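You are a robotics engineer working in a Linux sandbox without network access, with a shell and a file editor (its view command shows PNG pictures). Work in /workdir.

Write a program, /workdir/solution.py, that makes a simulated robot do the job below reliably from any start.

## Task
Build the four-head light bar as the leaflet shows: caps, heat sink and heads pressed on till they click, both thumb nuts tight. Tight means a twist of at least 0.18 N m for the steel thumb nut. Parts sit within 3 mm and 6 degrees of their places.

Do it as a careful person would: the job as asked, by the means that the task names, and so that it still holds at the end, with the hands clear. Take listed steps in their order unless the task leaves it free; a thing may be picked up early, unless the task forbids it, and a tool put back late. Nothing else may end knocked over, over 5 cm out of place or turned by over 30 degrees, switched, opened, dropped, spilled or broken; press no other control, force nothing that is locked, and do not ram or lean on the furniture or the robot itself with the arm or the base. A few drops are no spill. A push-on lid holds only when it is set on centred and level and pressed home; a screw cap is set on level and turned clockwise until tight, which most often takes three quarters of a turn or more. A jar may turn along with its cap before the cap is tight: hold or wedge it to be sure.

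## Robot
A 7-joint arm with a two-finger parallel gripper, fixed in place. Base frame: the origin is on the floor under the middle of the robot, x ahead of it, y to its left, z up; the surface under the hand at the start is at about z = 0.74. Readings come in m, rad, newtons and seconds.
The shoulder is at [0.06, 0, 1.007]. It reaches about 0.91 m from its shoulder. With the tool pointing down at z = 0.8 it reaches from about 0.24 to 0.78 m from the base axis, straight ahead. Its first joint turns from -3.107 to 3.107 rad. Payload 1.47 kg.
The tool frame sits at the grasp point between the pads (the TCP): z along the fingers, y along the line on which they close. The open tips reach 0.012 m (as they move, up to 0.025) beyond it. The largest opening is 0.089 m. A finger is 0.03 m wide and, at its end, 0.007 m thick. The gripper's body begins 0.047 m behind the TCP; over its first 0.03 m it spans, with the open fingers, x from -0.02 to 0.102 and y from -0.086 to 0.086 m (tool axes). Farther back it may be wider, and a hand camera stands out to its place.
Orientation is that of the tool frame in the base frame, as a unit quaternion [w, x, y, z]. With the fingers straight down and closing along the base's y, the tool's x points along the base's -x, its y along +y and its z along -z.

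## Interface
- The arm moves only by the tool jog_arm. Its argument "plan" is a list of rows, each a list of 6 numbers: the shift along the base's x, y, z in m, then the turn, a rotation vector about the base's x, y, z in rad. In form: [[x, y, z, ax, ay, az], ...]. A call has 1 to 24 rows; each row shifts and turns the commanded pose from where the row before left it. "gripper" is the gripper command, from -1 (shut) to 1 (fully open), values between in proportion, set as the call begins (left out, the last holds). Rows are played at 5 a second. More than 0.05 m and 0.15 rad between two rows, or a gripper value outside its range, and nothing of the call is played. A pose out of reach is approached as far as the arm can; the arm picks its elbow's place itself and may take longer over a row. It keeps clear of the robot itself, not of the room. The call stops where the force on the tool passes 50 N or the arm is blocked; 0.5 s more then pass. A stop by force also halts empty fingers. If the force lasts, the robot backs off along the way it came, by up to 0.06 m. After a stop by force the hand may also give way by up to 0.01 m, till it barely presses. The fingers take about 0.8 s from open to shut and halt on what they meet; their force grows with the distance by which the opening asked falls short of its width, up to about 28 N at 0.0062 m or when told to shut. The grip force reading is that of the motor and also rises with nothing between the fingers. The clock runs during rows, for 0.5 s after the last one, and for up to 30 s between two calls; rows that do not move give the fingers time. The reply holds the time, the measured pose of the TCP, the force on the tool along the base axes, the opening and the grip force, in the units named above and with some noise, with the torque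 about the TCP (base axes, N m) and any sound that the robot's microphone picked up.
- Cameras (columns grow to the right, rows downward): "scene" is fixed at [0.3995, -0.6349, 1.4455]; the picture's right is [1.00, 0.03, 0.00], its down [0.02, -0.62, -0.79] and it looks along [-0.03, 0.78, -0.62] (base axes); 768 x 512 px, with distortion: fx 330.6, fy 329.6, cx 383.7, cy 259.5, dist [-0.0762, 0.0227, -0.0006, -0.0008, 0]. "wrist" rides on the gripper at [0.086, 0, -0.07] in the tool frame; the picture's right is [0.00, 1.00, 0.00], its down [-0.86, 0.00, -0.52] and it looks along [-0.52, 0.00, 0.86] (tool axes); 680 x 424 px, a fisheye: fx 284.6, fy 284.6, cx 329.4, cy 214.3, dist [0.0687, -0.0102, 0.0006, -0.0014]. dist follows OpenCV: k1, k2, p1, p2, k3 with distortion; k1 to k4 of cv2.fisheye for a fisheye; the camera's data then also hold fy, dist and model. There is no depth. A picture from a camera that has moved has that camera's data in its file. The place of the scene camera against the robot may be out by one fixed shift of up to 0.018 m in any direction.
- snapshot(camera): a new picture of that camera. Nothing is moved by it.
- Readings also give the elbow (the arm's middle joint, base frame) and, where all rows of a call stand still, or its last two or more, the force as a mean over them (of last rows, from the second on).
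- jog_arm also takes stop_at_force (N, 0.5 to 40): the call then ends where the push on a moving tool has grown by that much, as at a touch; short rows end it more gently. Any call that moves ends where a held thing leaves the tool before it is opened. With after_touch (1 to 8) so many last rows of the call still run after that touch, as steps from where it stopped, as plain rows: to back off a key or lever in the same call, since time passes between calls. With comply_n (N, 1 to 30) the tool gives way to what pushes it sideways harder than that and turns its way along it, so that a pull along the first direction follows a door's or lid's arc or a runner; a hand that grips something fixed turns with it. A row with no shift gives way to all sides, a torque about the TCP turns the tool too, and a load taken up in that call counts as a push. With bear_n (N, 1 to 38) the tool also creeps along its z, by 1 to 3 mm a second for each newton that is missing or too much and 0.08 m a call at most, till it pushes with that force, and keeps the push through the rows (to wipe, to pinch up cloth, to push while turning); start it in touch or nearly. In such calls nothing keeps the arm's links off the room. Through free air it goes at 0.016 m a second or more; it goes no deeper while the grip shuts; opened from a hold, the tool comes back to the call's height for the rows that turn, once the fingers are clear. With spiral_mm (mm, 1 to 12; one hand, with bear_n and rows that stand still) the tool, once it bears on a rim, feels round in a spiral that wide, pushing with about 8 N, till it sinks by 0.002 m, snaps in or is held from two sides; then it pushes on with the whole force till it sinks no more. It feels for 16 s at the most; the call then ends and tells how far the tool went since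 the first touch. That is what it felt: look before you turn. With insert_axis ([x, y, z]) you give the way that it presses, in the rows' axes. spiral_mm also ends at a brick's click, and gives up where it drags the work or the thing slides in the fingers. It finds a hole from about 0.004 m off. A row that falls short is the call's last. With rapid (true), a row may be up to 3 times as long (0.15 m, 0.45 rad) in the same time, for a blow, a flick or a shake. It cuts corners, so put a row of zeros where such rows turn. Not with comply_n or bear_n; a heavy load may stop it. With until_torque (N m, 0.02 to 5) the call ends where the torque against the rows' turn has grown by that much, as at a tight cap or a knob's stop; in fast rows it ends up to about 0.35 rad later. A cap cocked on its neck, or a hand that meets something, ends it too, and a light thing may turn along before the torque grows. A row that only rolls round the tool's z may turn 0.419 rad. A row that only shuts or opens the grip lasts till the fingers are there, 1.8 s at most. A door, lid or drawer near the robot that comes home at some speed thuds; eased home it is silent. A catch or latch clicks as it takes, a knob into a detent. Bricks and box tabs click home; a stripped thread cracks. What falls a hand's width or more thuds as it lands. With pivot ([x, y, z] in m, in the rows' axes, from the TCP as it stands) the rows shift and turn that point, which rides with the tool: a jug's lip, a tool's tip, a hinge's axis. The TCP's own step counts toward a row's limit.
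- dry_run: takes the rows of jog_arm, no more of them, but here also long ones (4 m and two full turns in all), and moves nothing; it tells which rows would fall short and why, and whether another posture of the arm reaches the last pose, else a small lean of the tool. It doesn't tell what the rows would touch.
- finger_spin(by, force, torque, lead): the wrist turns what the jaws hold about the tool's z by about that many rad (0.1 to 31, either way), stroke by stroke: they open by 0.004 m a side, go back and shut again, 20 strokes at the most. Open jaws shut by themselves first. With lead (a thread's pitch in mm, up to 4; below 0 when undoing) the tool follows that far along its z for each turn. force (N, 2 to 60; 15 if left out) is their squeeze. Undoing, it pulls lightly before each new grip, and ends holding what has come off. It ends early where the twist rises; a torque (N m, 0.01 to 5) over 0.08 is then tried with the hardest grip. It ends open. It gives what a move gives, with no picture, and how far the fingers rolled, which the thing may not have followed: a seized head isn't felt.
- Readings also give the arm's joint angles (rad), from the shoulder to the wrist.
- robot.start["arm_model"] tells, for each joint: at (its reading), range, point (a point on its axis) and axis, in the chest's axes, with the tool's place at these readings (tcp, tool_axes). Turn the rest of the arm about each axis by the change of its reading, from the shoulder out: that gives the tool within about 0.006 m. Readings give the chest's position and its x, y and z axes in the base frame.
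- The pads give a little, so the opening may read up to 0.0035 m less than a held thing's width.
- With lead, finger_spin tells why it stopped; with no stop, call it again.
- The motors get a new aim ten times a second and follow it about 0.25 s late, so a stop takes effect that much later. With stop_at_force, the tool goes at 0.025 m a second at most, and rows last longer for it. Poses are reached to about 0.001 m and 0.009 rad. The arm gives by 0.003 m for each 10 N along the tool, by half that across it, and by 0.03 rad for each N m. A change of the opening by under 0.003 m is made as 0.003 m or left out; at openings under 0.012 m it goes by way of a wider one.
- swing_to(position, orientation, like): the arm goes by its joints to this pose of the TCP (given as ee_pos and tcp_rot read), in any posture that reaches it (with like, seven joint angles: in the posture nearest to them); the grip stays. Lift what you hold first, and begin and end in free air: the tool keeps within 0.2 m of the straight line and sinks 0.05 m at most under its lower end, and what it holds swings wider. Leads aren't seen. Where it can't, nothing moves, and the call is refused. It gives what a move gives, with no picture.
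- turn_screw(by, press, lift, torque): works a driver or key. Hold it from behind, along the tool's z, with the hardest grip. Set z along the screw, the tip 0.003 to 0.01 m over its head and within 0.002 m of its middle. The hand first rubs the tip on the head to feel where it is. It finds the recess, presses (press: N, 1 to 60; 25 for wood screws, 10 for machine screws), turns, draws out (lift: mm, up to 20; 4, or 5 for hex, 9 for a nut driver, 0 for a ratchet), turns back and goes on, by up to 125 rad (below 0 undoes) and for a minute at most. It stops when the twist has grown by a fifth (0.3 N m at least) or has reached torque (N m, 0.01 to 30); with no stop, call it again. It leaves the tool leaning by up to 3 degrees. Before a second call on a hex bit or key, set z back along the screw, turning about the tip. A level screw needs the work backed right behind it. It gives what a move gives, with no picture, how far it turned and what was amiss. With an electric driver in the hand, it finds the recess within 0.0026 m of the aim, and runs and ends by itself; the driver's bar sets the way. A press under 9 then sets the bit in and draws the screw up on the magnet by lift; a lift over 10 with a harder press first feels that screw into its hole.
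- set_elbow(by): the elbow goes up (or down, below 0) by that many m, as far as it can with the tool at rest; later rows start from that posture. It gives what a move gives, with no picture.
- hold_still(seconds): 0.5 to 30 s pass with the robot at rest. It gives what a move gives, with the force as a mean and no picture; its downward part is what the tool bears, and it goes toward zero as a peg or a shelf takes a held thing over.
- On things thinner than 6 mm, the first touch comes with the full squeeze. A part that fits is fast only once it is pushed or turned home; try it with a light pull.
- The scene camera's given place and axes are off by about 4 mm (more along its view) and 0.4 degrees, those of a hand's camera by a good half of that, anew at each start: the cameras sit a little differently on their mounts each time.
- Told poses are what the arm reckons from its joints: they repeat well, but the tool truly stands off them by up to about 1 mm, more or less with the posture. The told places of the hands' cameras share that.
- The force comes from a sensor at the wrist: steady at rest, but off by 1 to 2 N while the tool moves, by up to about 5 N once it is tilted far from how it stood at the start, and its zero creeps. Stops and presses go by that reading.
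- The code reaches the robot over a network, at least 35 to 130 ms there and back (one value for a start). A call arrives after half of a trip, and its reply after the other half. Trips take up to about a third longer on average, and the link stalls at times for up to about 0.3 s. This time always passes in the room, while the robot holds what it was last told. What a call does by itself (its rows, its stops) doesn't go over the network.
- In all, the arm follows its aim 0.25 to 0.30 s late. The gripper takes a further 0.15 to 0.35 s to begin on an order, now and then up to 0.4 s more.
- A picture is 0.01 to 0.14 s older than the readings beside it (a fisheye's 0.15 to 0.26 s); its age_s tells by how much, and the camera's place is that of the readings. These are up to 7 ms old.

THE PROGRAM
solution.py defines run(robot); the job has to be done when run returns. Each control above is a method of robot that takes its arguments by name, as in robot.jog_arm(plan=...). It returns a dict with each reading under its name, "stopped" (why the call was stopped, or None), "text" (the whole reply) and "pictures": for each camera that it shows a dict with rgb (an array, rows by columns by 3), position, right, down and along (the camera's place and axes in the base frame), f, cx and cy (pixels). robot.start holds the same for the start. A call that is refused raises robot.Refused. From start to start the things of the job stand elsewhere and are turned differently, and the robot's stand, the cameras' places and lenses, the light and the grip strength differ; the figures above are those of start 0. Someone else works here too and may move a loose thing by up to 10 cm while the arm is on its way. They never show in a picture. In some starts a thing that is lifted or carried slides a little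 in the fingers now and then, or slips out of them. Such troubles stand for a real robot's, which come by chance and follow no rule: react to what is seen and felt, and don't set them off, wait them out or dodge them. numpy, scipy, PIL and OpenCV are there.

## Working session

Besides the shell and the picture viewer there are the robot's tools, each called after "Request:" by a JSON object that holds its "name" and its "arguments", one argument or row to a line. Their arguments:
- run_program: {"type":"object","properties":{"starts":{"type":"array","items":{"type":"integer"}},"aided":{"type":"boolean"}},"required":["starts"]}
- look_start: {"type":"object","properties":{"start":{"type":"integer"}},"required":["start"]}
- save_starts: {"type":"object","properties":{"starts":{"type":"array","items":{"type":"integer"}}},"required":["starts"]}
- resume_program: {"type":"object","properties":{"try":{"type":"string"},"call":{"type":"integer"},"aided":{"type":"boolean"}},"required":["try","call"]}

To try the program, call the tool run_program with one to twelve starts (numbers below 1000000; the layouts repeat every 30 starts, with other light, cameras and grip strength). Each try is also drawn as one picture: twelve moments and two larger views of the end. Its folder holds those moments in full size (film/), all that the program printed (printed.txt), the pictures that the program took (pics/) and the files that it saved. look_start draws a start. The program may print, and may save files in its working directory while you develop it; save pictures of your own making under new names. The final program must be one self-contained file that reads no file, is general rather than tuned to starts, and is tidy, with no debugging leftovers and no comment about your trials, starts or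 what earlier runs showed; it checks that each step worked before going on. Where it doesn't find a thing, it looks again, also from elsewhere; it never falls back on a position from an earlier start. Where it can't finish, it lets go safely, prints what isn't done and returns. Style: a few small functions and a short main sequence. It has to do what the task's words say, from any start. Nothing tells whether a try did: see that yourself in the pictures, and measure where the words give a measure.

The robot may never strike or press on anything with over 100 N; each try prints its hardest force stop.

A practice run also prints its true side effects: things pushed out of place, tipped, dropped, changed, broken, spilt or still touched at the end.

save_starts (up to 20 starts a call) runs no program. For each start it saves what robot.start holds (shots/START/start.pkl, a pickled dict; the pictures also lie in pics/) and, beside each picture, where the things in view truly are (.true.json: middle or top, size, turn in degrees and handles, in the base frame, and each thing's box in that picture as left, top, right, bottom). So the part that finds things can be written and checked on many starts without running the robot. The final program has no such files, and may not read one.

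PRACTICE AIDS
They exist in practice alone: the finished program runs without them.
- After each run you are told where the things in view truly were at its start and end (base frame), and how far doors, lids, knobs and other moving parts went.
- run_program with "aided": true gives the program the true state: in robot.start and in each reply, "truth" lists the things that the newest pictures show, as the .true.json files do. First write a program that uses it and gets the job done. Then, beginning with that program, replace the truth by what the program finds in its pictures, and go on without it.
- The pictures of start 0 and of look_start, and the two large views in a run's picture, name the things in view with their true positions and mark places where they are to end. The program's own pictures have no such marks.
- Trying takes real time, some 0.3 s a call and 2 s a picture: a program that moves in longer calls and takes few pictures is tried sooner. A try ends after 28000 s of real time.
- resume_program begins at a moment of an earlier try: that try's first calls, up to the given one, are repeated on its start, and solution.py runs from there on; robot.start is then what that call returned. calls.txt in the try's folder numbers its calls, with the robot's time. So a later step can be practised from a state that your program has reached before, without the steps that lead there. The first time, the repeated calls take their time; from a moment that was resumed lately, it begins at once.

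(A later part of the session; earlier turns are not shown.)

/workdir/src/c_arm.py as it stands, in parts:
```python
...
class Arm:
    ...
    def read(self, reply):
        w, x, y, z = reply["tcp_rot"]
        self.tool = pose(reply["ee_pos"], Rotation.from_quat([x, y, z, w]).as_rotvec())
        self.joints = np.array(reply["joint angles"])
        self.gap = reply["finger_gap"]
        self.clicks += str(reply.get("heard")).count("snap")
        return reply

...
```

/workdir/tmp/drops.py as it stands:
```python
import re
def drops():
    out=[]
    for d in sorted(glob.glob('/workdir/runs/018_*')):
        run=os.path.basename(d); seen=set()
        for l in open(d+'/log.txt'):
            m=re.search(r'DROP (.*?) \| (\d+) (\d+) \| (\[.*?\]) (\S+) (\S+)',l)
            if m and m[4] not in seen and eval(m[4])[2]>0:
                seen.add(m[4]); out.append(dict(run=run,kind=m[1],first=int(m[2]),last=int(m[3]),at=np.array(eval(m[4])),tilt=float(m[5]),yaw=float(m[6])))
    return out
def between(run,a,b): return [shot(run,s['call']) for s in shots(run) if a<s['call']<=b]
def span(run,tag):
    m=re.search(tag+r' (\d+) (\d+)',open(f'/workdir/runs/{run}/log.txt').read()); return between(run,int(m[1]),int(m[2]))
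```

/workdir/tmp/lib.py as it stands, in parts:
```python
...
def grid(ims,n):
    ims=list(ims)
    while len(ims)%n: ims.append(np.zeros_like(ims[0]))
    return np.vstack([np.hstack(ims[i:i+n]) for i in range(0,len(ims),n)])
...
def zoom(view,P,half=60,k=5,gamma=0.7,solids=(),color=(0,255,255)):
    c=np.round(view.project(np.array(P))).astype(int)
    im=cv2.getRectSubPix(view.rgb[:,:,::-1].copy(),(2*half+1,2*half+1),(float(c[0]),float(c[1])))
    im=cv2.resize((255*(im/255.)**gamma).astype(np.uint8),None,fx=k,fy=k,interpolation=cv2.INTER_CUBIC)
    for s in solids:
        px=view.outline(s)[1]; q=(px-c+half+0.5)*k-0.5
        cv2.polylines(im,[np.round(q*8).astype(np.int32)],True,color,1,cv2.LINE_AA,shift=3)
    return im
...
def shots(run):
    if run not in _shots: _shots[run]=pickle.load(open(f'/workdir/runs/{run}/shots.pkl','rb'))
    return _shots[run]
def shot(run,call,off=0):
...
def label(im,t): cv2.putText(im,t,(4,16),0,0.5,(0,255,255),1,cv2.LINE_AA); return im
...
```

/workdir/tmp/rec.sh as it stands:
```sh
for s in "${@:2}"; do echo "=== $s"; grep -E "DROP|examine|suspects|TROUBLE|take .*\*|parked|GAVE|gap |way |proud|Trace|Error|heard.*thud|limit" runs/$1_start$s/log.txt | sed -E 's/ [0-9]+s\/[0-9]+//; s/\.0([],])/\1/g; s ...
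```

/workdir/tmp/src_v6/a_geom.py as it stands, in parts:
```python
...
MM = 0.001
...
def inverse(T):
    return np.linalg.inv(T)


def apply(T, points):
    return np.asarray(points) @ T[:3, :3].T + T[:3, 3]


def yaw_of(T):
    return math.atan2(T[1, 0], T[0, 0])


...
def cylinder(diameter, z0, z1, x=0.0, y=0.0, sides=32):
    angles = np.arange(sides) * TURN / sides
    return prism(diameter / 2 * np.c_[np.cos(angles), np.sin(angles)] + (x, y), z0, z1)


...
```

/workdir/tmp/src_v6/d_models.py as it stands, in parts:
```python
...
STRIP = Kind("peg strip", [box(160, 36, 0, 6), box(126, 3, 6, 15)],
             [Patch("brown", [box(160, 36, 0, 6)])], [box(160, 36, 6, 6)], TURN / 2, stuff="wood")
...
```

Request:
{"name": "run_program", "arguments": {
  "starts": [240,243,245,251,255,252,253,254,256,257,258,259]
}}

```text
start 240: the program ran to its end; ended at 1393 s after 617 calls; force stops 0; side effects: none; picture: runs/024_start240/film.png
truly, at the start (base frame, m): white spacer sleeve middle [0.453, 0.365, 0.754], turned -22.0 degrees; white spacer sleeve middle [0.469, 0.145, 0.754], turned -35.0 degrees; white spacer sleeve middle [0.422, 0.47, 0.754], turned 117.0 degrees; white spacer sleeve middle [0.814, 0.139, 0.754], turned -67.0 degrees; tilt motor middle [0.576, 0.446, 0.757], turned 176.0 degrees; tilt motor middle [0.641, 0.555, 0.757], turned 179.0 degrees; small control board middle [0.761, 0.474, 0.746], turned 61.0 degrees; long bar cover middle [0.717, 0.099, 0.776], turned 92.0 degrees; blue stud cap middle [0.436, 0.238, 0.747], turned 74.0 degrees; blue stud cap middle [0.811, 0.097, 0.747], turned -97.0 degrees; blue stud cap middle [0.675, -0.259, 0.747], turned -125.0 degrees; blue stud cap middle [0.71, -0.292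, 0.747], turned 16.0 degrees; heat sink middle [0.459, 0.037, 0.749], turned -69.0 degrees; steel thumb nut middle [0.407, 0.334, 0.747], turned 26.0 degrees; steel thumb nut middle [0.444, 0.097, 0.747], turned 61.0 degrees; pixel head middle [0.779, -0.194, 0.765], turned 143.0 degrees
truly, at the end (base frame, m): long bar cover middle [0.586, 0.149, 0.812], turned 90.0 degrees; steel thumb nut middle [0.585, 0.358, 0.837], turned -55.0 degrees; steel thumb nut middle [0.585, -0.058, 0.837], turned -32.0 degrees; pixel head middle [0.585, 0.305, 0.857], turned 180.0 degrees; pixel head middle [0.585, 0.202, 0.857], turned -90.0 degrees; pixel head middle [0.585, -0.005, 0.857], turned 0.0 degrees; pixel head middle [0.585, 0.098, 0.857], turned 90.0 degrees; short bar chassis middle [0.585, 0.15, 0.793], turned -90.0 degrees; peg strip middle [0.48, 0.255, 0.748], turned -90.0 degrees; light bar leaflet middle [0.963, 0.112, 0.873], turned -96.0 degrees
The light bar is built.

start 243: the program ran to its end; ended at 1338 s after 616 calls; force stops 0; side effects: none; picture: runs/024_start243/film.png
truly, at the start (base frame, m): white spacer sleeve middle [0.494, 0.566, 0.754], turned 124.0 degrees; white spacer sleeve middle [0.421, 0.533, 0.754], turned 141.0 degrees; white spacer sleeve middle [0.414, 0.2, 0.754], turned -58.0 degrees; white spacer sleeve middle [0.433, -0.041, 0.754], turned 110.0 degrees; tilt motor middle [0.578, 0.537, 0.757], turned 0.0 degrees; tilt motor middle [0.442, 0.441, 0.757], turned -158.0 degrees; small control board middle [0.716, 0.502, 0.746], turned 159.0 degrees; long bar cover middle [0.747, 0.177, 0.776], turned -89.0 degrees; blue stud cap middle [0.434, 0.314, 0.747], turned 27.0 degrees; blue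 stud cap middle [0.506, -0.105, 0.747], turned -24.0 degrees; blue stud cap middle [0.489, 0.145, 0.747], turned 3.0 degrees; blue stud cap middle [0.794, -0.104, 0.747], turned -158.0 degrees; heat sink middle [0.438, 0.116, 0.749], turned 1.0 degrees; steel thumb nut middle [0.392, 0.361, 0.747], turned 124.0 degrees; steel thumb nut middle [0.487, 0.025, 0.747], turned 42.0 degrees; pixel head middle [0.582, -0.134, 0.765], turned -42.0 degrees
truly, at the end (base frame, m): long bar cover middle [0.586, 0.201, 0.812], turned -90.0 degrees; steel thumb nut middle [0.585, 0.408, 0.837], turned 46.0 degrees; steel thumb nut middle [0.585, -0.008, 0.837], turned -153.0 degrees; pixel head middle [0.585, 0.356, 0.857], turned 0.0 degrees; pixel head middle [0.585, 0.149, 0.857], turned 0.0 degrees; pixel head middle [0.585, 0.045, 0.857], turned 90.0 degrees; pixel head middle [0.585, 0.252, 0.857], turned 0.0 degrees; short bar chassis middle [0.585, 0.2, 0.793], turned -90.0 degrees; peg strip middle [0.48, 0.305, 0.748], turned -90.0 degrees; light bar leaflet middle [0.985, 0.253, 0.873], turned -95.0 degrees
The light bar is built.

start 245: the program ran to its end; ended at 1343 s after 613 calls; force stops 0; side effects: none; picture: runs/024_start245/film.png
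truly, at the start (base frame, m): white spacer sleeve middle [0.481, 0.308, 0.754], turned 120.0 degrees; white spacer sleeve middle [0.48, 0.03, 0.754], turned 159.0 degrees; white spacer sleeve middle [0.446, -0.019, 0.754], turned 62.0 degrees; white spacer sleeve middle [0.555, -0.059, 0.754], turned -90.0 degrees; tilt motor middle [0.492, 0.428, 0.757], turned 40.0 degrees; tilt motor middle [0.74, 0.502, 0.757], turned -66.0 degrees; small control board middle [0.64, 0.45, 0.746], turned -152.0 degrees; long bar cover middle [0.806, 0.084, 0.776], turned -93.0 degrees; blue stud cap middle [0.61, 0.369, 0.747], turned 175.0 degrees; blue stud cap middle [0.507, -0.036, 0.747], turned 159.0 degrees; blue stud cap middle [0.592, -0.177, 0.747], turned -111.0 degrees; blue stud cap middle [0.552, -0.121, 0.747], turned -147.0 degrees; heat sink middle [0.467, 0.132, 0.749], turned 0.0 degrees; steel thumb nut middle [0.533, 0.039, 0.747], turned -118.0 degrees; steel thumb nut middle [0.509, -0.088, 0.747], turned -173.0 degrees; pixel head middle [0.649, -0.224, 0.765], turned -11.0 degrees
truly, at the end (base frame, m): long bar cover middle [0.636, 0.099, 0.812], turned -90.0 degrees; steel thumb nut middle [0.635, 0.308, 0.837], turned 31.0 degrees; steel thumb nut middle [0.635, -0.108, 0.837], turned -84.0 degrees; pixel head middle [0.635, -0.055, 0.857], turned 0.0 degrees; pixel head middle [0.635, 0.048, 0.857], turned -90.0 degrees; pixel head middle [0.635, 0.152, 0.857], turned -90.0 degrees; pixel head middle [0.635, 0.256, 0.857], turned 90.0 degrees; short bar chassis middle [0.635, 0.1, 0.793], turned -90.0 degrees; peg strip middle [0.53, 0.205, 0.748], turned -90.0 degrees; light bar leaflet middle [1.022, 0.136, 0.873], turned -97.0 degrees
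A setback: the heat sink is no longer where it was.
The light bar is built.

start 251: the program ran to its end; ended at 1331 s after 709 calls; force stops 0; side effects: none; picture: runs/024_start251/film.png
truly, at the start (base frame, m): white spacer sleeve middle [0.428, 0.121, 0.754], turned -115.0 degrees; white spacer sleeve middle [0.467, 0.178, 0.754], turned -134.0 degrees; white spacer sleeve middle [0.41, 0.36, 0.754], turned 35.0 degrees; tilt motor middle [0.456, 0.564, 0.757], turned 36.0 degrees; tilt motor middle [0.548, 0.602, 0.757], turned -90.0 degrees; long bar cover middle [0.717, 0.234, 0.776], turned -89.0 degrees; blue stud cap middle [0.471, 0.081, 0.747], turned -136.0 degrees; blue stud cap middle [0.473, 0.129, 0.747], turned -42.0 degrees; blue stud cap middle [0.51, 0.202, 0.747], turned -110.0 degrees; blue stud cap middle [0.529, -0.064, 0.747], turned 129.0 degrees; heat sink middle [0.406, 0.43, 0.749], turned -176.0 degrees; steel thumb nut middle [0.473, 0.021, 0.747], turned 98.0 degrees; steel thumb nut middle [0.431, 0.225, 0.747], turned 5.0 degrees; pixel head middle [0.647, -0.216, 0.765], turned 147.0 degrees; pixel head middle [0.783, -0.215, 0.765], turned 169.0 degrees; pixel head middle [0.629, -0.119, 0.765], turned 152.0 degrees
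truly, at the end (base frame, m): white spacer sleeve middle [0.548, 0.097, 0.794], turned -127.0 degrees; white spacer sleeve middle [0.622, 0.096, 0.794], turned -159.0 degrees; white spacer sleeve middle [0.513, 0.252, 0.747], turned 65.0 degrees; white spacer sleeve middle [0.548, 0.304, 0.794], turned -12.0 degrees; tilt motor middle [0.456, 0.564, 0.757], turned 36.0 degrees; tilt motor middle [0.548, 0.602, 0.757], turned -90.0 degrees; small control board middle [0.635, 0.544, 0.746], turned -160.0 degrees; long bar cover middle [0.717, 0.234, 0.776], turned -89.0 degrees; blue stud cap middle [0.471, 0.081, 0.747], turned -136.0 degrees; blue stud cap middle [0.473, 0.129, 0.747], turned -42.0 degrees; blue stud cap middle [0.501, -0.145, 0.747], turned 150.0 degrees; blue stud cap middle [0.529, -0.064, 0.747], turned 129.0 degrees; heat sink middle [0.406, 0.43, 0.749], turned -176.0 degrees; steel thumb nut middle [0.473, 0.021, 0.747], turned 98.0 degrees; steel thumb nut middle [0.475, 0.455, 0.747], turned -5.0 degrees; pixel head middle [0.647, -0.216, 0.765], turned 147.0 degrees
A setback: the sleeve slipped out.
A setback: the cap is no longer where it was.
A setback: the hand can't get at the sleeve.
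A setback: the hand can't get at the sleeve.
A setback: the hand can't get at the sleeve.
A setback: the hand can't get at the sleeve.
A setback: the hand can't get at the sleeve.
A setback: the hand can't get at the sleeve.
Stopped: a sleeve could not be fitted. Not fitted: sleeve, motor, motor, cap, cap, cap, cap, board, heat sink, cover, thumb nut, thumb nut, head, head, head, head

start 255: the program ran to its end; ended at 1631 s after 729 calls; force stops 0; side effects: none; picture: runs/024_start255/film.png
truly, at the start (base frame, m): white spacer sleeve middle [0.418, 0.177, 0.754], turned 137.0 degrees; white spacer sleeve middle [0.497, 0.188, 0.754], turned 146.0 degrees; white spacer sleeve middle [0.402, 0.467, 0.754], turned -48.0 degrees; white spacer sleeve middle [0.405, 0.242, 0.754], turned -128.0 degrees; tilt motor middle [0.521, 0.504, 0.757], turned -174.0 degrees; tilt motor middle [0.587, 0.695, 0.757], turned 81.0 degrees; small control board middle [0.638, 0.542, 0.746], turned -6.0 degrees; long bar cover middle [0.719, 0.193, 0.776], turned -91.0 degrees; blue stud cap middle [0.465, 0.121, 0.747], turned -111.0 degrees; blue stud cap middle [0.505, 0.149, 0.747], turned 60.0 degrees; blue stud cap middle [0.495, -0.106, 0.747], turned -31.0 degrees; blue stud cap middle [0.446, 0.042, 0.747], turned -77.0 degrees; heat sink middle [0.426, 0.122, 0.749], turned 98.0 degrees; steel thumb nut middle [0.4, -0.049, 0.747], turned -13.0 degrees; steel thumb nut middle [0.467, 0.432, 0.747], turned -49.0 degrees; pixel head middle [0.788, -0.18, 0.765], turned -43.0 degrees
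truly, at the end (base frame, m): long bar cover middle [0.586, 0.201, 0.812], turned -90.0 degrees; steel thumb nut middle [0.585, 0.408, 0.837], turned 158.0 degrees; pixel head middle [0.585, 0.356, 0.857], turned 0.0 degrees; pixel head middle [0.585, 0.252, 0.857], turned -180.0 degrees; pixel head middle [0.585, 0.045, 0.857], turned 90.0 degrees; pixel head middle [0.585, 0.149, 0.857], turned -90.0 degrees; short bar chassis middle [0.585, 0.2, 0.793], turned -90.0 degrees; peg strip middle [0.48, 0.305, 0.748], turned -90.0 degrees; light bar leaflet middle [0.949, 0.28, 0.873], turned -77.0 degrees
A setback: the sleeve is no longer where it was.
The light bar is built.

start 252: the program ran to its end; ended at 1593 s after 707 calls; force stops 0; side effects: none; picture: runs/024_start252/film.png
truly, at the start (base frame, m): white spacer sleeve middle [0.276, 0.225, 0.754], turned -161.0 degrees; white spacer sleeve middle [0.44, 0.279, 0.754], turned 101.0 degrees; white spacer sleeve middle [0.281, -0.041, 0.754], turned -174.0 degrees; white spacer sleeve middle [0.68, 0.047, 0.754], turned 51.0 degrees; tilt motor middle [0.648, 0.413, 0.757], turned -1.0 degrees; tilt motor middle [0.397, 0.408, 0.757], turned -157.0 degrees; small control board middle [0.539, 0.322, 0.746], turned -4.0 degrees; long bar cover middle [0.571, 0.005, 0.776], turned -91.0 degrees; blue stud cap middle [0.268, -0.303, 0.747], turned -25.0 degrees; blue stud cap middle [0.337, -0.017, 0.747], turned -37.0 degrees; blue stud cap middle [0.263, 0.079, 0.747], turned -100.0 degrees; blue stud cap middle [0.418, -0.368, 0.747], turned -55.0 degrees; heat sink middle [0.346, -0.131, 0.749], turned -49.0 degrees; steel thumb nut middle [0.248, -0.206, 0.747],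 turned -52.0 degrees; steel thumb nut middle [0.334, 0.26, 0.747], turned 40.0 degrees; pixel head middle [0.322, -0.223, 0.765], turned 90.0 degrees
truly, at the end (base frame, m): long bar cover middle [0.436, 0.0, 0.812], turned -90.0 degrees; steel thumb nut middle [0.435, -0.208, 0.837], turned -38.0 degrees; steel thumb nut middle [0.435, 0.208, 0.837], turned -101.0 degrees; pixel head middle [0.435, 0.052, 0.857], turned -90.0 degrees; pixel head middle [0.435, 0.156, 0.857], turned 89.0 degrees; pixel head middle [0.435, -0.155, 0.857], turned 180.0 degrees; pixel head middle [0.435, -0.052, 0.857], turned 180.0 degrees; short bar chassis middle [0.435, 0.0, 0.793], turned -90.0 degrees; peg strip middle [0.33, 0.105, 0.748], turned -90.0 degrees; light bar leaflet middle [0.832, 0.064, 0.873], turned -87.0 degrees
A setback: the sleeve is no longer where it was.
The light bar is built.

start 253: the program ran to its end; ended at 1481 s after 662 calls; force stops 0; side effects: none; picture: runs/024_start253/film.png
truly, at the start (base frame, m): white spacer sleeve middle [0.385, 0.157, 0.754], turned -99.0 degrees; white spacer sleeve middle [0.36, 0.2, 0.754], turned -101.0 degrees; white spacer sleeve middle [0.383, 0.346, 0.754], turned -95.0 degrees; white spacer sleeve middle [0.395, 0.068, 0.754], turned -65.0 degrees; tilt motor middle [0.675, 0.471, 0.757], turned 122.0 degrees; tilt motor middle [0.407, 0.621, 0.757], turned -177.0 degrees; small control board middle [0.466, 0.486, 0.746], turned -17.0 degrees; long bar cover middle [0.674, 0.165, 0.776], turned -86.0 degrees; blue stud cap middle [0.419, 0.142, 0.747], turned 57.0 degrees; blue stud cap middle [0.395, 0.441, 0.747], turned 84.0 degrees; blue stud cap middle [0.398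, -0.163, 0.747], turned 15.0 degrees; blue stud cap middle [0.442, 0.03, 0.747], turned 5.0 degrees; heat sink middle [0.371, -0.076, 0.749], turned 72.0 degrees; steel thumb nut middle [0.36, 0.021, 0.747], turned 77.0 degrees; steel thumb nut middle [0.339, 0.291, 0.747], turned -10.0 degrees; pixel head middle [0.671, -0.246, 0.765], turned -173.0 degrees
truly, at the end (base frame, m): long bar cover middle [0.535, 0.151, 0.812], turned -90.0 degrees; steel thumb nut middle [0.535, -0.058, 0.837], turned 33.0 degrees; steel thumb nut middle [0.535, 0.358, 0.837], turned -89.0 degrees; pixel head middle [0.535, 0.202, 0.857], turned -180.0 degrees; pixel head middle [0.535, -0.005, 0.857], turned 90.0 degrees; pixel head middle [0.535, 0.098, 0.857], turned 90.0 degrees; pixel head middle [0.535, 0.305, 0.857], turned 90.0 degrees; short bar chassis middle [0.535, 0.15, 0.793], turned -90.0 degrees; peg strip middle [0.43, 0.255, 0.748], turned -90.0 degrees
A setback: the sleeve is no longer where it was.
The light bar is built.

start 254: the program ran to its end; ended at 1320 s after 685 calls; force stops 0; side effects: none; picture: runs/024_start254/film.png
truly, at the start (base frame, m): white spacer sleeve middle [0.504, 0.415, 0.754], turned 43.0 degrees; white spacer sleeve middle [0.358, 0.33, 0.754], turned 93.0 degrees; white spacer sleeve middle [0.457, -0.055, 0.754], turned 51.0 degrees; white spacer sleeve middle [0.545, 0.32, 0.754], turned -29.0 degrees; tilt motor middle [0.816, 0.311, 0.757], turned 143.0 degrees; tilt motor middle [0.634, 0.529, 0.757], turned -49.0 degrees; small control board middle [0.616, 0.371, 0.746], turned 25.0 degrees; long bar cover middle [0.675, 0.05, 0.776], turned -90.0 degrees; blue stud cap middle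 [0.428, 0.396, 0.747], turned -162.0 degrees; blue stud cap middle [0.352, 0.046, 0.747], turned 40.0 degrees; heat sink middle [0.38, 0.154, 0.749], turned -74.0 degrees; steel thumb nut middle [0.357, -0.101, 0.747], turned -132.0 degrees; steel thumb nut middle [0.394, 0.276, 0.747], turned 15.0 degrees; pixel head middle [0.836, -0.245, 0.765], turned 107.0 degrees; pixel head middle [0.55, -0.261, 0.765], turned -35.0 degrees; pixel head middle [0.637, -0.33, 0.765], turned -74.0 degrees
truly, at the end (base frame, m): white spacer sleeve middle [0.498, 0.154, 0.794], turned -23.0 degrees; white spacer sleeve middle [0.572, 0.154, 0.794], turned 48.0 degrees; white spacer sleeve middle [0.498, -0.053, 0.794], turned 74.0 degrees; white spacer sleeve middle [0.428, 0.193, 0.753], turned -31.0 degrees; tilt motor middle [0.816, 0.311, 0.757], turned 143.0 degrees; tilt motor middle [0.634, 0.529, 0.757], turned -49.0 degrees; small control board middle [0.616, 0.371, 0.746], turned 25.0 degrees; long bar cover middle [0.675, 0.05, 0.776], turned -90.0 degrees; blue stud cap middle [0.428, 0.396, 0.747], turned -162.0 degrees; blue stud cap middle [0.352, 0.046, 0.747], turned 40.0 degrees; heat sink middle [0.5, 0.43, 0.749], turned -46.0 degrees; steel thumb nut middle [0.357, -0.101, 0.747], turned -132.0 degrees; steel thumb nut middle [0.425, 0.48, 0.747], turned 37.0 degrees; pixel head middle [0.836, -0.245, 0.765], turned 107.0 degrees; pixel head middle [0.637, -0.33, 0.765], turned -74.0 degrees; pixel head middle [0.457, -0.285, 0.765], turned 156.0 degrees
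A setback: the sleeve slipped out.
A setback: the hand can't get at the sleeve.
A setback: the hand can't get at the sleeve.
A setback: the hand can't get at the sleeve.
A setback: the hand can't get at the sleeve.
A setback: the hand can't get at the sleeve.
A setback: the hand can't get at the sleeve.
A setback: the hand can't get at the sleeve.
Stopped: a sleeve could not be fitted. Not fitted: sleeve, motor, motor, cap, cap, cap, cap, board, heat sink, cover, thumb nut, thumb nut, head, head, head, head

start 256: the program ran to its end; ended at 927 s after 567 calls; force stops 0; side effects: none; picture: runs/024_start256/film.png
truly, at the start (base frame, m): white spacer sleeve middle [0.374, 0.265, 0.754], turned 144.0 degrees; white spacer sleeve middle [0.405, 0.304, 0.754], turned 84.0 degrees; white spacer sleeve middle [0.394, 0.346, 0.754], turned 142.0 degrees; white spacer sleeve middle [0.391, -0.073, 0.754], turned -10.0 degrees; tilt motor middle [0.57, 0.458, 0.757], turned -172.0 degrees; tilt motor middle [0.412, 0.499, 0.757], turned 170.0 degrees; small control board middle [0.633, 0.304, 0.746], turned 147.0 degrees; long bar cover middle [0.661, -0.018, 0.776], turned -88.0 degrees; blue stud cap middle [0.348, 0.322, 0.747], turned -142.0 degrees; blue stud cap middle [0.329, 0.044, 0.747], turned 97.0 degrees; blue stud cap middle [0.573, -0.287, 0.747], turned 13.0 degrees; blue stud cap middle [0.327, -0.031, 0.747], turned -11.0 degrees; heat sink middle [0.369, 0.035, 0.749], turned 24.0 degrees; steel thumb nut middle [0.33, 0.144, 0.747], turned 162.0 degrees; steel thumb nut middle [0.407, -0.285, 0.747], turned -161.0 degrees; pixel head middle [0.481, -0.237, 0.765], turned -175.0 degrees
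truly, at the end (base frame, m): white spacer sleeve middle [0.522, 0.154, 0.794], turned -35.0 degrees; white spacer sleeve middle [0.448, 0.154, 0.794], turned 67.0 degrees; white spacer sleeve middle [0.448, -0.054, 0.794], turned -24.0 degrees; tilt motor middle [0.485, 0.154, 0.798], turned -180.0 degrees; tilt motor middle [0.485, -0.053, 0.798], turned -180.0 degrees; small control board middle [0.633, 0.304, 0.746], turned 147.0 degrees; long bar cover middle [0.661, -0.018, 0.776], turned -88.0 degrees; blue stud cap middle [0.448, 0.154, 0.817], turned 99.0 degrees; blue stud cap middle [0.522, -0.053, 0.817], turned 28.0 degrees; blue stud cap middle [0.448, -0.053, 0.817], turned -12.0 degrees; heat sink middle [0.369, 0.035, 0.749], turned 24.0 degrees; steel thumb nut middle [0.375, 0.331, 0.747], turned -155.0 degrees; steel thumb nut middle [0.407, -0.285, 0.747], turned -161.0 degrees; pixel head middle [0.481, -0.237, 0.765], turned -175.0 degrees; pixel head middle [0.379, -0.4, 0.765], turned -27.0 degrees; pixel head middle [0.755, -0.32, 0.765], turned 168.0 degrees
A setback: the motor slipped out.
A setback: the cap slipped out.
A setback: the hand can't get at the cap.
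A setback: the hand can't get at the cap.
A setback: the hand can't get at the cap.
A setback: the hand can't get at the cap.
A setback: the hand can't get at the cap.
A setback: the hand can't get at the cap.
A setback: the hand can't get at the cap.
A setback: the hand can't get at the cap.
Stopped: a cap could not be fitted. Not fitted: cap, board, heat sink, cover, thumb nut, thumb nut, head, head, head, head

start 257: the program ran to its end; ended at 1255 s after 549 calls; force stops 0; side effects: none; picture: runs/024_start257/film.png
truly, at the start (base frame, m): white spacer sleeve middle [0.257, 0.607, 0.754], turned 121.0 degrees; white spacer sleeve middle [0.286, 0.502, 0.754], turned 58.0 degrees; white spacer sleeve middle [0.345, 0.257, 0.754], turned 39.0 degrees; white spacer sleeve middle [0.529, 0.04, 0.754], turned 61.0 degrees; tilt motor middle [0.228, 0.729, 0.757], turned 42.0 degrees; tilt motor middle [0.183, 0.465, 0.757], turned -131.0 degrees; small control board middle [0.35, 0.575, 0.746], turned 47.0 degrees; long bar cover middle [0.639, 0.429, 0.776], turned -43.0 degrees; blue stud cap middle [0.275, 0.331, 0.747], turned -149.0 degrees; blue stud cap middle [0.554, 0.08, 0.747], turned 143.0 degrees; blue stud cap middle [0.511, 0.206, 0.747], turned -128.0 degrees; blue stud cap middle [0.831, 0.141, 0.747], turned 81.0 degrees; heat sink middle [0.377, 0.225, 0.749], turned 94.0 degrees; steel thumb nut middle [0.265, 0.44, 0.747], turned -163.0 degrees; steel thumb nut middle [0.473, 0.132, 0.747], turned 153.0 degrees; pixel head middle [0.667, -0.049, 0.765], turned 149.0 degrees
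truly, at the end (base frame, m): long bar cover middle [0.521, 0.308, 0.812], turned -45.0 degrees; steel thumb nut middle [0.373, 0.455, 0.837], turned 81.0 degrees; pixel head middle [0.556, 0.271, 0.857], turned -135.0 degrees; pixel head middle [0.483, 0.344, 0.857], turned -44.0 degrees; pixel head middle [0.41, 0.418, 0.857], turned 45.0 degrees; pixel head middle [0.629, 0.198, 0.857], turned -45.0 degrees; short bar chassis middle [0.52, 0.308, 0.793], turned -45.0 degrees; peg strip middle [0.371, 0.308, 0.748], turned -45.0 degrees
The light bar is built.

start 258: the program ran to its end; ended at 1324 s after 621 calls; force stops 0; side effects: none; picture: runs/024_start258/film.png
truly, at the start (base frame, m): white spacer sleeve middle [0.41, 0.564, 0.754], turned -57.0 degrees; white spacer sleeve middle [0.375, 0.124, 0.754], turned 107.0 degrees; white spacer sleeve middle [0.343, 0.176, 0.754], turned 165.0 degrees; white spacer sleeve middle [0.449, 0.045, 0.754], turned 150.0 degrees; tilt motor middle [0.368, 0.625, 0.757], turned -149.0 degrees; tilt motor middle [0.206, 0.379, 0.757], turned -7.0 degrees; small control board middle [0.17, 0.481, 0.746], turned -45.0 degrees; long bar cover middle [0.631, 0.341, 0.776], turned -42.0 degrees; blue stud cap middle [0.714, -0.073, 0.747], turned -126.0 degrees; blue stud cap middle [0.668, -0.039, 0.747], turned -63.0 degrees; blue stud cap middle [0.434, 0.109, 0.747], turned 74.0 degrees; blue stud cap middle [0.689, 0.017, 0.747], turned 18.0 degrees; heat sink middle [0.278, 0.25, 0.749], turned -124.0 degrees; steel thumb nut middle [0.524, -0.021, 0.747], turned -28.0 degrees; steel thumb nut middle [0.627, -0.067, 0.747], turned -161.0 degrees; pixel head middle [0.845, 0.026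, 0.765], turned 68.0 degrees
truly, at the end (base frame, m): long bar cover middle [0.521, 0.237, 0.812], turned -45.0 degrees; steel thumb nut middle [0.667, 0.09, 0.837], turned -11.0 degrees; steel thumb nut middle [0.373, 0.384, 0.837], turned -118.0 degrees; pixel head middle [0.483, 0.273, 0.857], turned 135.0 degrees; pixel head middle [0.41, 0.347, 0.857], turned 135.0 degrees; pixel head middle [0.556, 0.2, 0.857], turned -135.0 degrees; pixel head middle [0.63, 0.127, 0.857], turned -135.0 degrees; short bar chassis middle [0.52, 0.237, 0.793], turned -45.0 degrees; peg strip middle [0.371, 0.237, 0.748], turned -45.0 degrees; light bar leaflet middle [0.797, 0.459, 0.873], turned -46.0 degrees
A setback: the thumb nut slipped out.
The light bar is built.

start 259: the program ran to its end; ended at 1849 s after 850 calls; force stops 0; side effects: none; picture: runs/024_start259/film.png
truly, at the start (base frame, m): white spacer sleeve middle [0.472, -0.005, 0.754], turned -137.0 degrees; white spacer sleeve middle [0.756, 0.277, 0.754], turned -24.0 degrees; white spacer sleeve middle [0.463, -0.128, 0.754], turned -15.0 degrees; white spacer sleeve middle [0.497, -0.069, 0.754], turned 101.0 degrees; tilt motor middle [0.624, 0.314, 0.757], turned 93.0 degrees; tilt motor middle [0.476, 0.314, 0.757], turned -56.0 degrees; small control board middle [0.735, 0.337, 0.746], turned 77.0 degrees; long bar cover middle [0.762, -0.01, 0.776], turned -92.0 degrees; blue stud cap middle [0.388, -0.184, 0.747], turned -117.0 degrees; blue stud cap middle [0.497, -0.107, 0.747], turned 163.0 degrees; blue stud cap middle [0.48, -0.296, 0.747], turned 45.0 degrees; blue stud cap middle [0.406, 0.148, 0.747], turned 56.0 degrees; heat sink middle [0.416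, 0.046, 0.749], turned -109.0 degrees; steel thumb nut middle [0.443, -0.059, 0.747], turned 176.0 degrees; steel thumb nut middle [0.533, -0.283, 0.747], turned 147.0 degrees; pixel head middle [0.594, -0.387, 0.765], turned 112.0 degrees
truly, at the end (base frame, m): long bar cover middle [0.584, 0.001, 0.812], turned -90.0 degrees; steel thumb nut middle [0.585, 0.208, 0.837], turned -156.0 degrees; steel thumb nut middle [0.585, -0.208, 0.837], turned -170.0 degrees; pixel head middle [0.585, -0.052, 0.857], turned 180.0 degrees; pixel head middle [0.585, 0.052, 0.857], turned -90.0 degrees; pixel head middle [0.585, 0.155, 0.857], turned -90.0 degrees; pixel head middle [0.585, -0.155, 0.857], turned -180.0 degrees; short bar chassis middle [0.585, 0.0, 0.793], turned -90.0 degrees; peg strip middle [0.48, 0.105, 0.748], turned -90.0 degrees; light bar leaflet middle [0.984, 0.013, 0.873], turned -85.0 degrees
A setback: the cap slipped out.
A setback: the board slipped out.
A setback: the heat sink doesn't go into its place.
A setback: the heat sink slipped out.
The light bar is built.
```

```bash
cd /workdir; for s in 251 254 256; do echo "=== $s"; grep -E "slip|examine|suspects|TROUBLE|take |parked|gap |way |Trace|Error|heard.*thud|limit|refound" runs/024_start$s/log.txt | sed -E 's/ [0-9]+s\/[0-9]+//; s/\.0([],])/\1/g; s/, /,/g; s/True/*/g; s/False/-/g' | cut -c1-170 | awk '/slip/{f=1} f' | head -34; done
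```

```text
=== 251
#121 slip [-154.83,-30.87,127.09,0.3,0]
#121 TROUBLE the sleeve slipped out
#191 examine sleeve [-155,-31,50] [(0.24,[-171,-4,115],24,*)] 
#215 suspects sleeve [(0.97,[-51,-72,7]),(0.4,[216,39,100]),(0.35,[218,19,91]),(0.33,[176,37,48])]
#224 examine sleeve [-51,-72,10] [(0.97,[-51,-72,8],89,*)] 
#224 take cap [-2.27,-75.11,-0,-0,0] w 14 play 3.5 lean -0.15 skew 0 cost 1.21 rest [0,-0.15,0.03]
#234 TROUBLE the cap is no longer where it was
#304 examine sleeve [-51,-72,10] [(0.99,[-51,-72,6],90,*)] 
#313 examine cap [34,-122,10] [(1.03,[34,-122,7],5,*),(1.08,[34,-122,7],0,-)] 
#313 take thumb nut [-24.68,-154.21,0,-0,0] w 25.5 play 7 lean 0 skew 0 cost 0.00202 rest [0,0,0.03]
#326 parked at [-255.13,-110.41,0.1,-0.2,0]
#337 refound [-254.41,-110.33,-0,0,0]
#337 take cap [34.26,-121.89,0,-0,0] w 14 play 7 lean 0 skew 0 cost 0.092 rest [0,0,0.03]
#352 parked at [344.3,-84.96,-0.5,-1.62,0]
#363 refound [345.14,-84.23,0,0,0]
#363 TROUBLE the hand can't get at the sleeve
#432 examine sleeve [-51,-72,10] [(0.96,[-51,-72,7],88,*)] 
#432 TROUBLE the hand can't get at the sleeve
#501 examine sleeve [-51,-72,10] [(0.98,[-51,-72,7],88,*)] 
#501 TROUBLE the hand can't get at the sleeve
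#570 examine sleeve [-51,-72,10] [(0.97,[-51,-72,8],89,*)] 
#570 TROUBLE the hand can't get at the sleeve
#639 examine sleeve [-51,-72,10] [(0.99,[-51,-72,8],89,*)] 
#639 TROUBLE the hand can't get at the sleeve
#708 examine sleeve [-51,-72,10] [(0.96,[-51,-72,8],90,*)] 
#708 TROUBLE the hand can't get at the sleeve
=== 254
#119 slip [-87.46,-115.78,40.4,-0.68,0]
#119 TROUBLE the sleeve slipped out
#189 examine sleeve [-87,-116,16] [(-0.09,[-103,-146,25],81,*)] 
#213 suspects sleeve [(0.78,[-143,-105,16]),(0.47,[208,40,95]),(0.39,[173,-28,56]),(0.39,[-219,41,90])]
#222 examine sleeve [-143,-105,25] [(0.82,[-143,-106,14],89,*)] 
#222 take heat sink [-104.42,-155.56,0,0.27,0] w 24 play 7 lean 0 skew 0 cost 0.0178 rest [0,0,0.03]
#235 parked at [-379.85,-35.1,-0.1,0.78,0]
#246 refound [-379.91,-34.73,0,0.78,0]
#246 take thumb nut [-226.71,-141.3,-0,-0,0] w 25.5 play 7 lean 0 skew 0 cost 0.0169 rest [0,0,0.03]
#259 parked at [-429.94,-110.01,-0.3,0.4,0.01]
#270 refound [-429.51,-110.13,-0,0,0]
#270 TROUBLE the hand can't get at the sleeve
#339 examine sleeve [-143,-106,25] [(0.78,[-143,-107,14],88,*)] 
#339 TROUBLE the hand can't get at the sleeve
#408 examine sleeve [-143,-107,25] [(0.8,[-142,-107,13],84,*)] 
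#408 TROUBLE the hand can't get at the sleeve
#477 examine sleeve [-142,-107,25] [(0.73,[-143,-106,13],90,*)] 
#477 TROUBLE the hand can't get at the sleeve
#546 examine sleeve [-143,-106,25] [(0.74,[-143,-106,14],89,*)] 
#546 TROUBLE the hand can't get at the sleeve
#615 examine sleeve [-143,-106,25] [(0.8,[-143,-107,14],89,*)] 
#615 TROUBLE the hand can't get at the sleeve
#684 examine sleeve [-143,-107,25] [(0.79,[-142,-107,13],85,*)] 
#684 TROUBLE the hand can't get at the sleeve
=== 256
#160 slip [-381.18,-133.35,21.7,1.59,0.01]
#160 TROUBLE the motor slipped out
#200 examine motor [-423,-99,10] [(0.8,[-423,-99,18],2,*),(0.85,[-423,-99,17],0,-)] 
#200 take motor [-423.34,-99.27,-0,1.45,0] w 44 play 6 lean 0 skew 0 cost 0.109 rest [0,0,0.05]
#220 take cap [-272.27,-137.31,0,-0,0] w 14 play 7 lean 0 skew 0 cost 0.00569 rest [0,0,0.03]
#231 slip [-129.19,-86.23,84.7,-0.59,0]
#231 TROUBLE the cap slipped out
#271 examine cap [-154,-111,16] [(0.77,[-154,-111,13],5,*),(0.82,[-154,-111,13],0,-)] 
#271 take cap [81.54,-157.92,0,-0,0] w 14 play 7 lean 0 skew 0 cost 0.0119 rest [0,0,0.03]
#290 take cap [6.48,-156.78,-0,0,0] w 14 play 7 lean 0 skew 0 cost 0.016 rest [0,0,0.03]
#310 take cap [337.16,88.67,0,0,0] w 14 play 7 lean 0 skew 0 cost 0.0249 rest [0,0,0.03]
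#328 take thumb nut [-94.69,-154.86,-0,0,0] w 25.5 play 7 lean 0 skew 0 cost 0.0492 rest [0,0,0.03]
#345 parked at [-280.37,-110.18,-0.1,0.81,0]
#356 refound [-281.2,-110.29,-0,-0,0]
#356 TROUBLE the hand can't get at the cap
#386 TROUBLE the hand can't get at the cap
#416 TROUBLE the hand can't get at the cap
#446 TROUBLE the hand can't get at the cap
#476 TROUBLE the hand can't get at the cap
#506 TROUBLE the hand can't get at the cap
#536 TROUBLE the hand can't get at the cap
#566 TROUBLE the hand can't get at the cap
```

View /workdir/runs/024_start251/film.png

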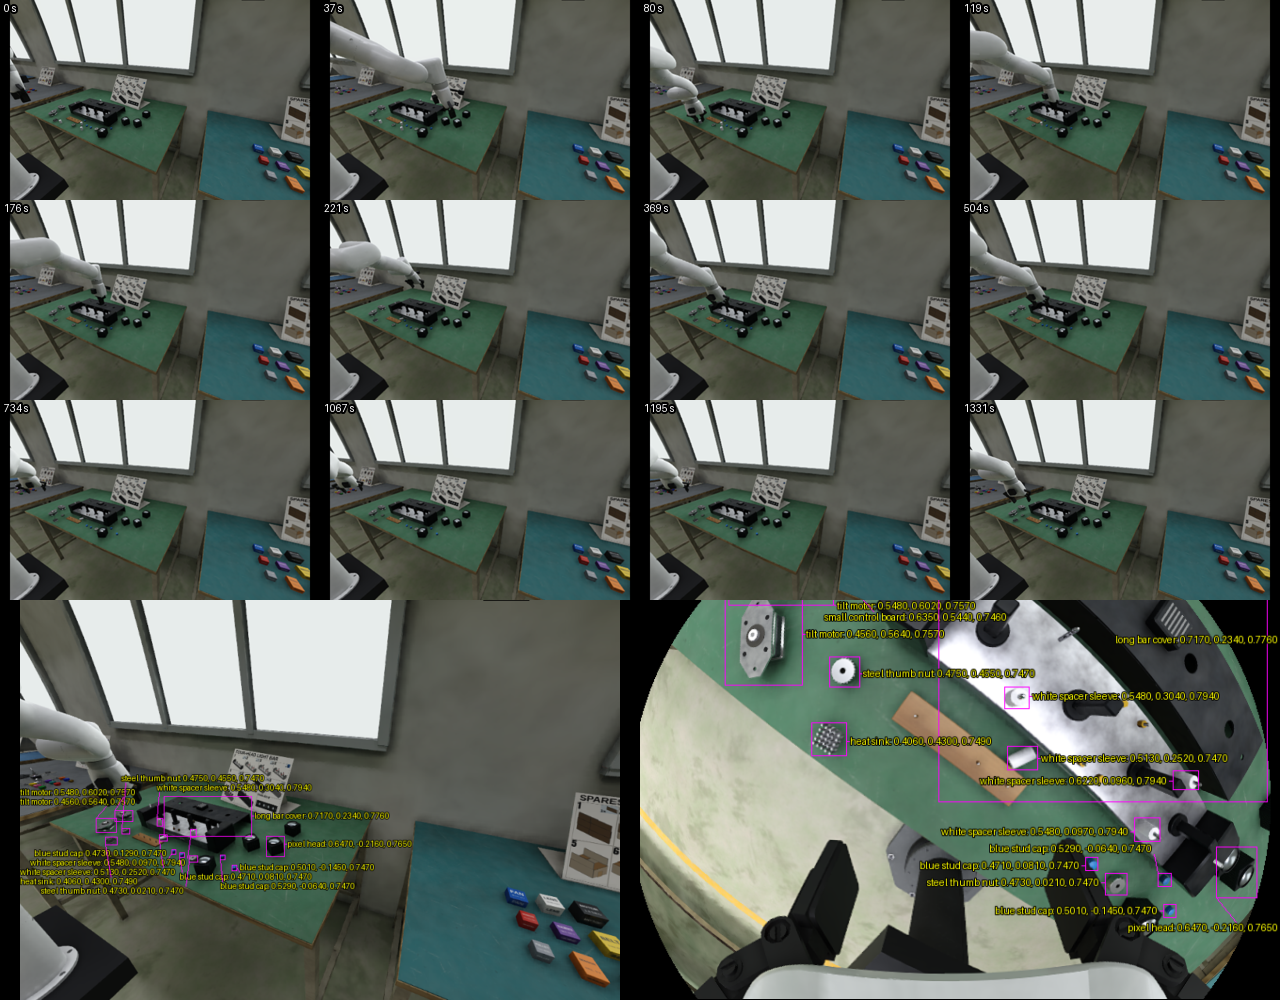

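```bash
cd /workdir; cat > tmp/v1.py <<'E'
exec(open('/workdir/tmp/lib.py').read())
ims=[]
for run,call,P in (('024_start251',224,(-51,-72,8)),('024_start254',222,(-143,-106,14)),('024_start256',271,(-154,-111,13))):
    ss=[s['call'] for s in shots(run) if s['call']<=call][-3:]
    for c in ss:
        v=shot(run,c); p=apply(v.bar,np.array(P)*MM)
        ims.append(label(zoom(v,p,half=70,k=3),f'{run} {c}'))
cv2.imwrite('/workdir/tmp/v1.png',grid(ims,3))
E
python tmp/v1.py
```

```text
(no output)
```

View /workdir/tmp/v1.png

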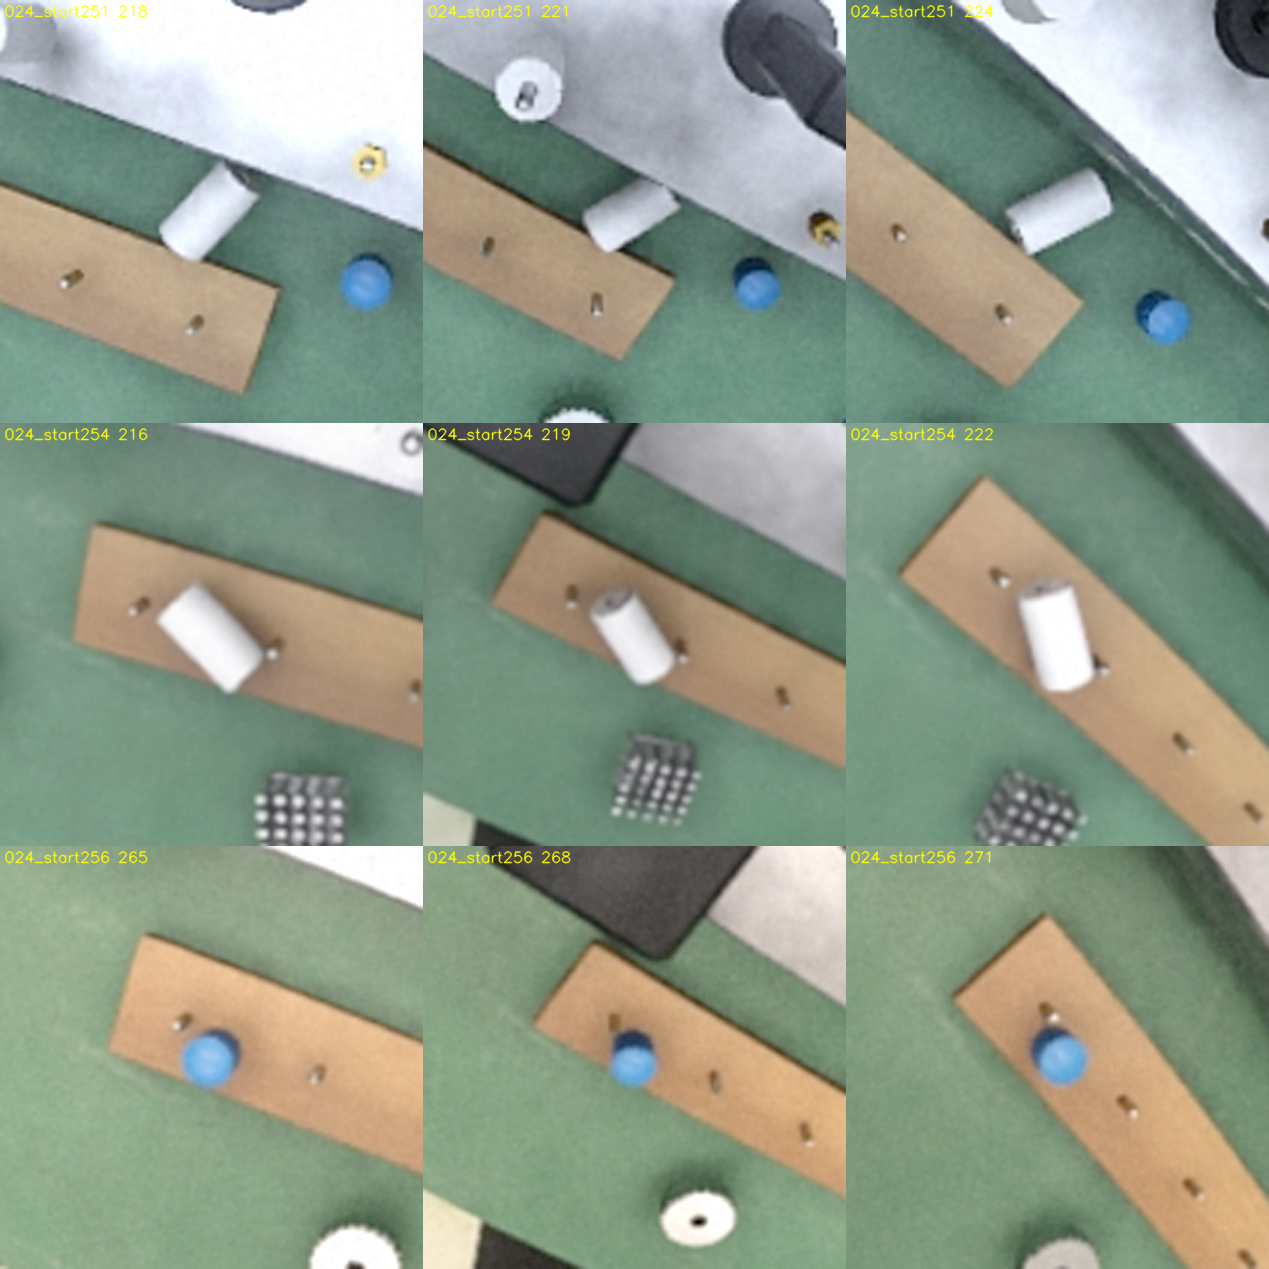

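```bash
cd /workdir; cat tmp/s19.py | head -60; cat > tmp/v2.py <<'E'
exec(open('/workdir/tmp/lib.py').read())
ims=[]
run='024_start254'
for c in [s['call'] for s in shots(run) if s['call']<=222][-3:]:
    v=shot(run,c); strip=[t for t in v.loose if t.kind is STRIP][0]
    print(np.round((inverse(v.bar)@strip.pose)[:3,3]/MM,1), yaw_of(inverse(v.bar)@strip.pose))
    for x in (-60,-20,20,60):
        p=apply(strip.pose,np.array((x,0,10))*MM)
        im=zoom(v,p,half=14,k=10,solids=[apply(strip.pose,cylinder(3,6,15,x))])
        ims.append(label(im,f'{c} {x}'))
cv2.imwrite('/workdir/tmp/v2.png',grid(ims,4))
E
python tmp/v2.py; nproc; free -g | head -2
```

```text
exec(open('/workdir/tmp/lib.py').read()); exec(open('/workdir/tmp/drops.py').read())
import time, types
from multiprocessing import Pool
def one(s):
    run=f'020_start{s}'; log=open(f'/workdir/runs/{run}/log.txt').read()
    c=int(re.search(r'#(\d+) \S+ TROUBLE the cover slipped',log)[1])
    v=shot(run,c+3)
    start=pickle.load(open(f"/workdir/runs/{run}/start.pkl",'rb')); arm=Arm(types.SimpleNamespace(start=start))
    out=[]
    for mid,tilt in (((0,39.5,76.3),-45),((0,-39.5,76.3),45),((10,125,55.5),-90),((0,100,62),-30),((0,12,125),5)):
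        bench=Bench(arm,v.fitted,[t for t in v.loose if t.kind is not COVER],outline=v.s['state']['outline'])
        T=v.bar@pose(np.array(mid)*MM,(math.radians(tilt),0,0))@pose(-COVER.middle)
        th=Thing(COVER,T,True); bench.loose.append(th); t=time.time()
        g=fitting_grasp(bench,[th]); line=f"{s} {mid} {tilt} d{apart(th.middle,arm.shoulder):.2f}"
        if g is None: line+=' NO GRASP'
        else:
            goal=seat_pose(v.bar,g,(0,0),107)@g.tool
            line+=f" lean{g.lean:5.2f} polar{np.round(arm.polar(g.pose)[3:],1)} c{g.cost:4.1f} J{np.round(arm.posture(g.pose),1)}"
            bench.loose.remove(th); bench.held=g; arm.tool=g.pose
            path=low_path(bench,goal)
            line+=f" n{len(path)} unreach{sum(arm.posture(p) is None for p in path)} up{(path[0][2,3]-g.pose[2,3])/MM:.0f} seat {arm.posture(seat_pose(v.bar,g,(0,0),36)@g.tool) is not None}"
        out.append(line)
    return '\n'.join(out)
def motor(a):
    global pictures_of
    run,c=a; vs=between(run,c-9,c); v=vs[0]
    P=min((np.array(t['centre']) for x in vs for t in x.s['truth'] if 'motor' in t['name'] and t['tilt']>20),key=lambda p:0)
    sc,th=Search(vs,MOTOR,v.bar,v.fitted+v.loose).results(P+skin(box(32,32,0,0),0.002),20000)[0]
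    return f"{run} {c} {sc:.2f} err{norm(th.middle-P)/MM:.1f} tilt{math.degrees(math.acos(th.pose[2,2])):.0f}"
with Pool(2) as p:
    for l in p.imap(one,(149,155,161,158)): print(l,flush=True)
    for l in p.imap(motor,[('020_start150',705),('020_start150',774),('020_start150',859),('020_start150',892),('020_start156',732),('020_start165',765),('020_start165',923)]): print(l,flush=True)
[-105.1 -105.3   -0. ] 0.0031262769277645083
[-105.1 -105.3   -0. ] 0.0031262769277645083
[-105.1 -105.3   -0. ] 0.0031262769277645083
2
               total        used        free      shared  buff/cache   available
Mem:               3           0           3           0           0           3
```

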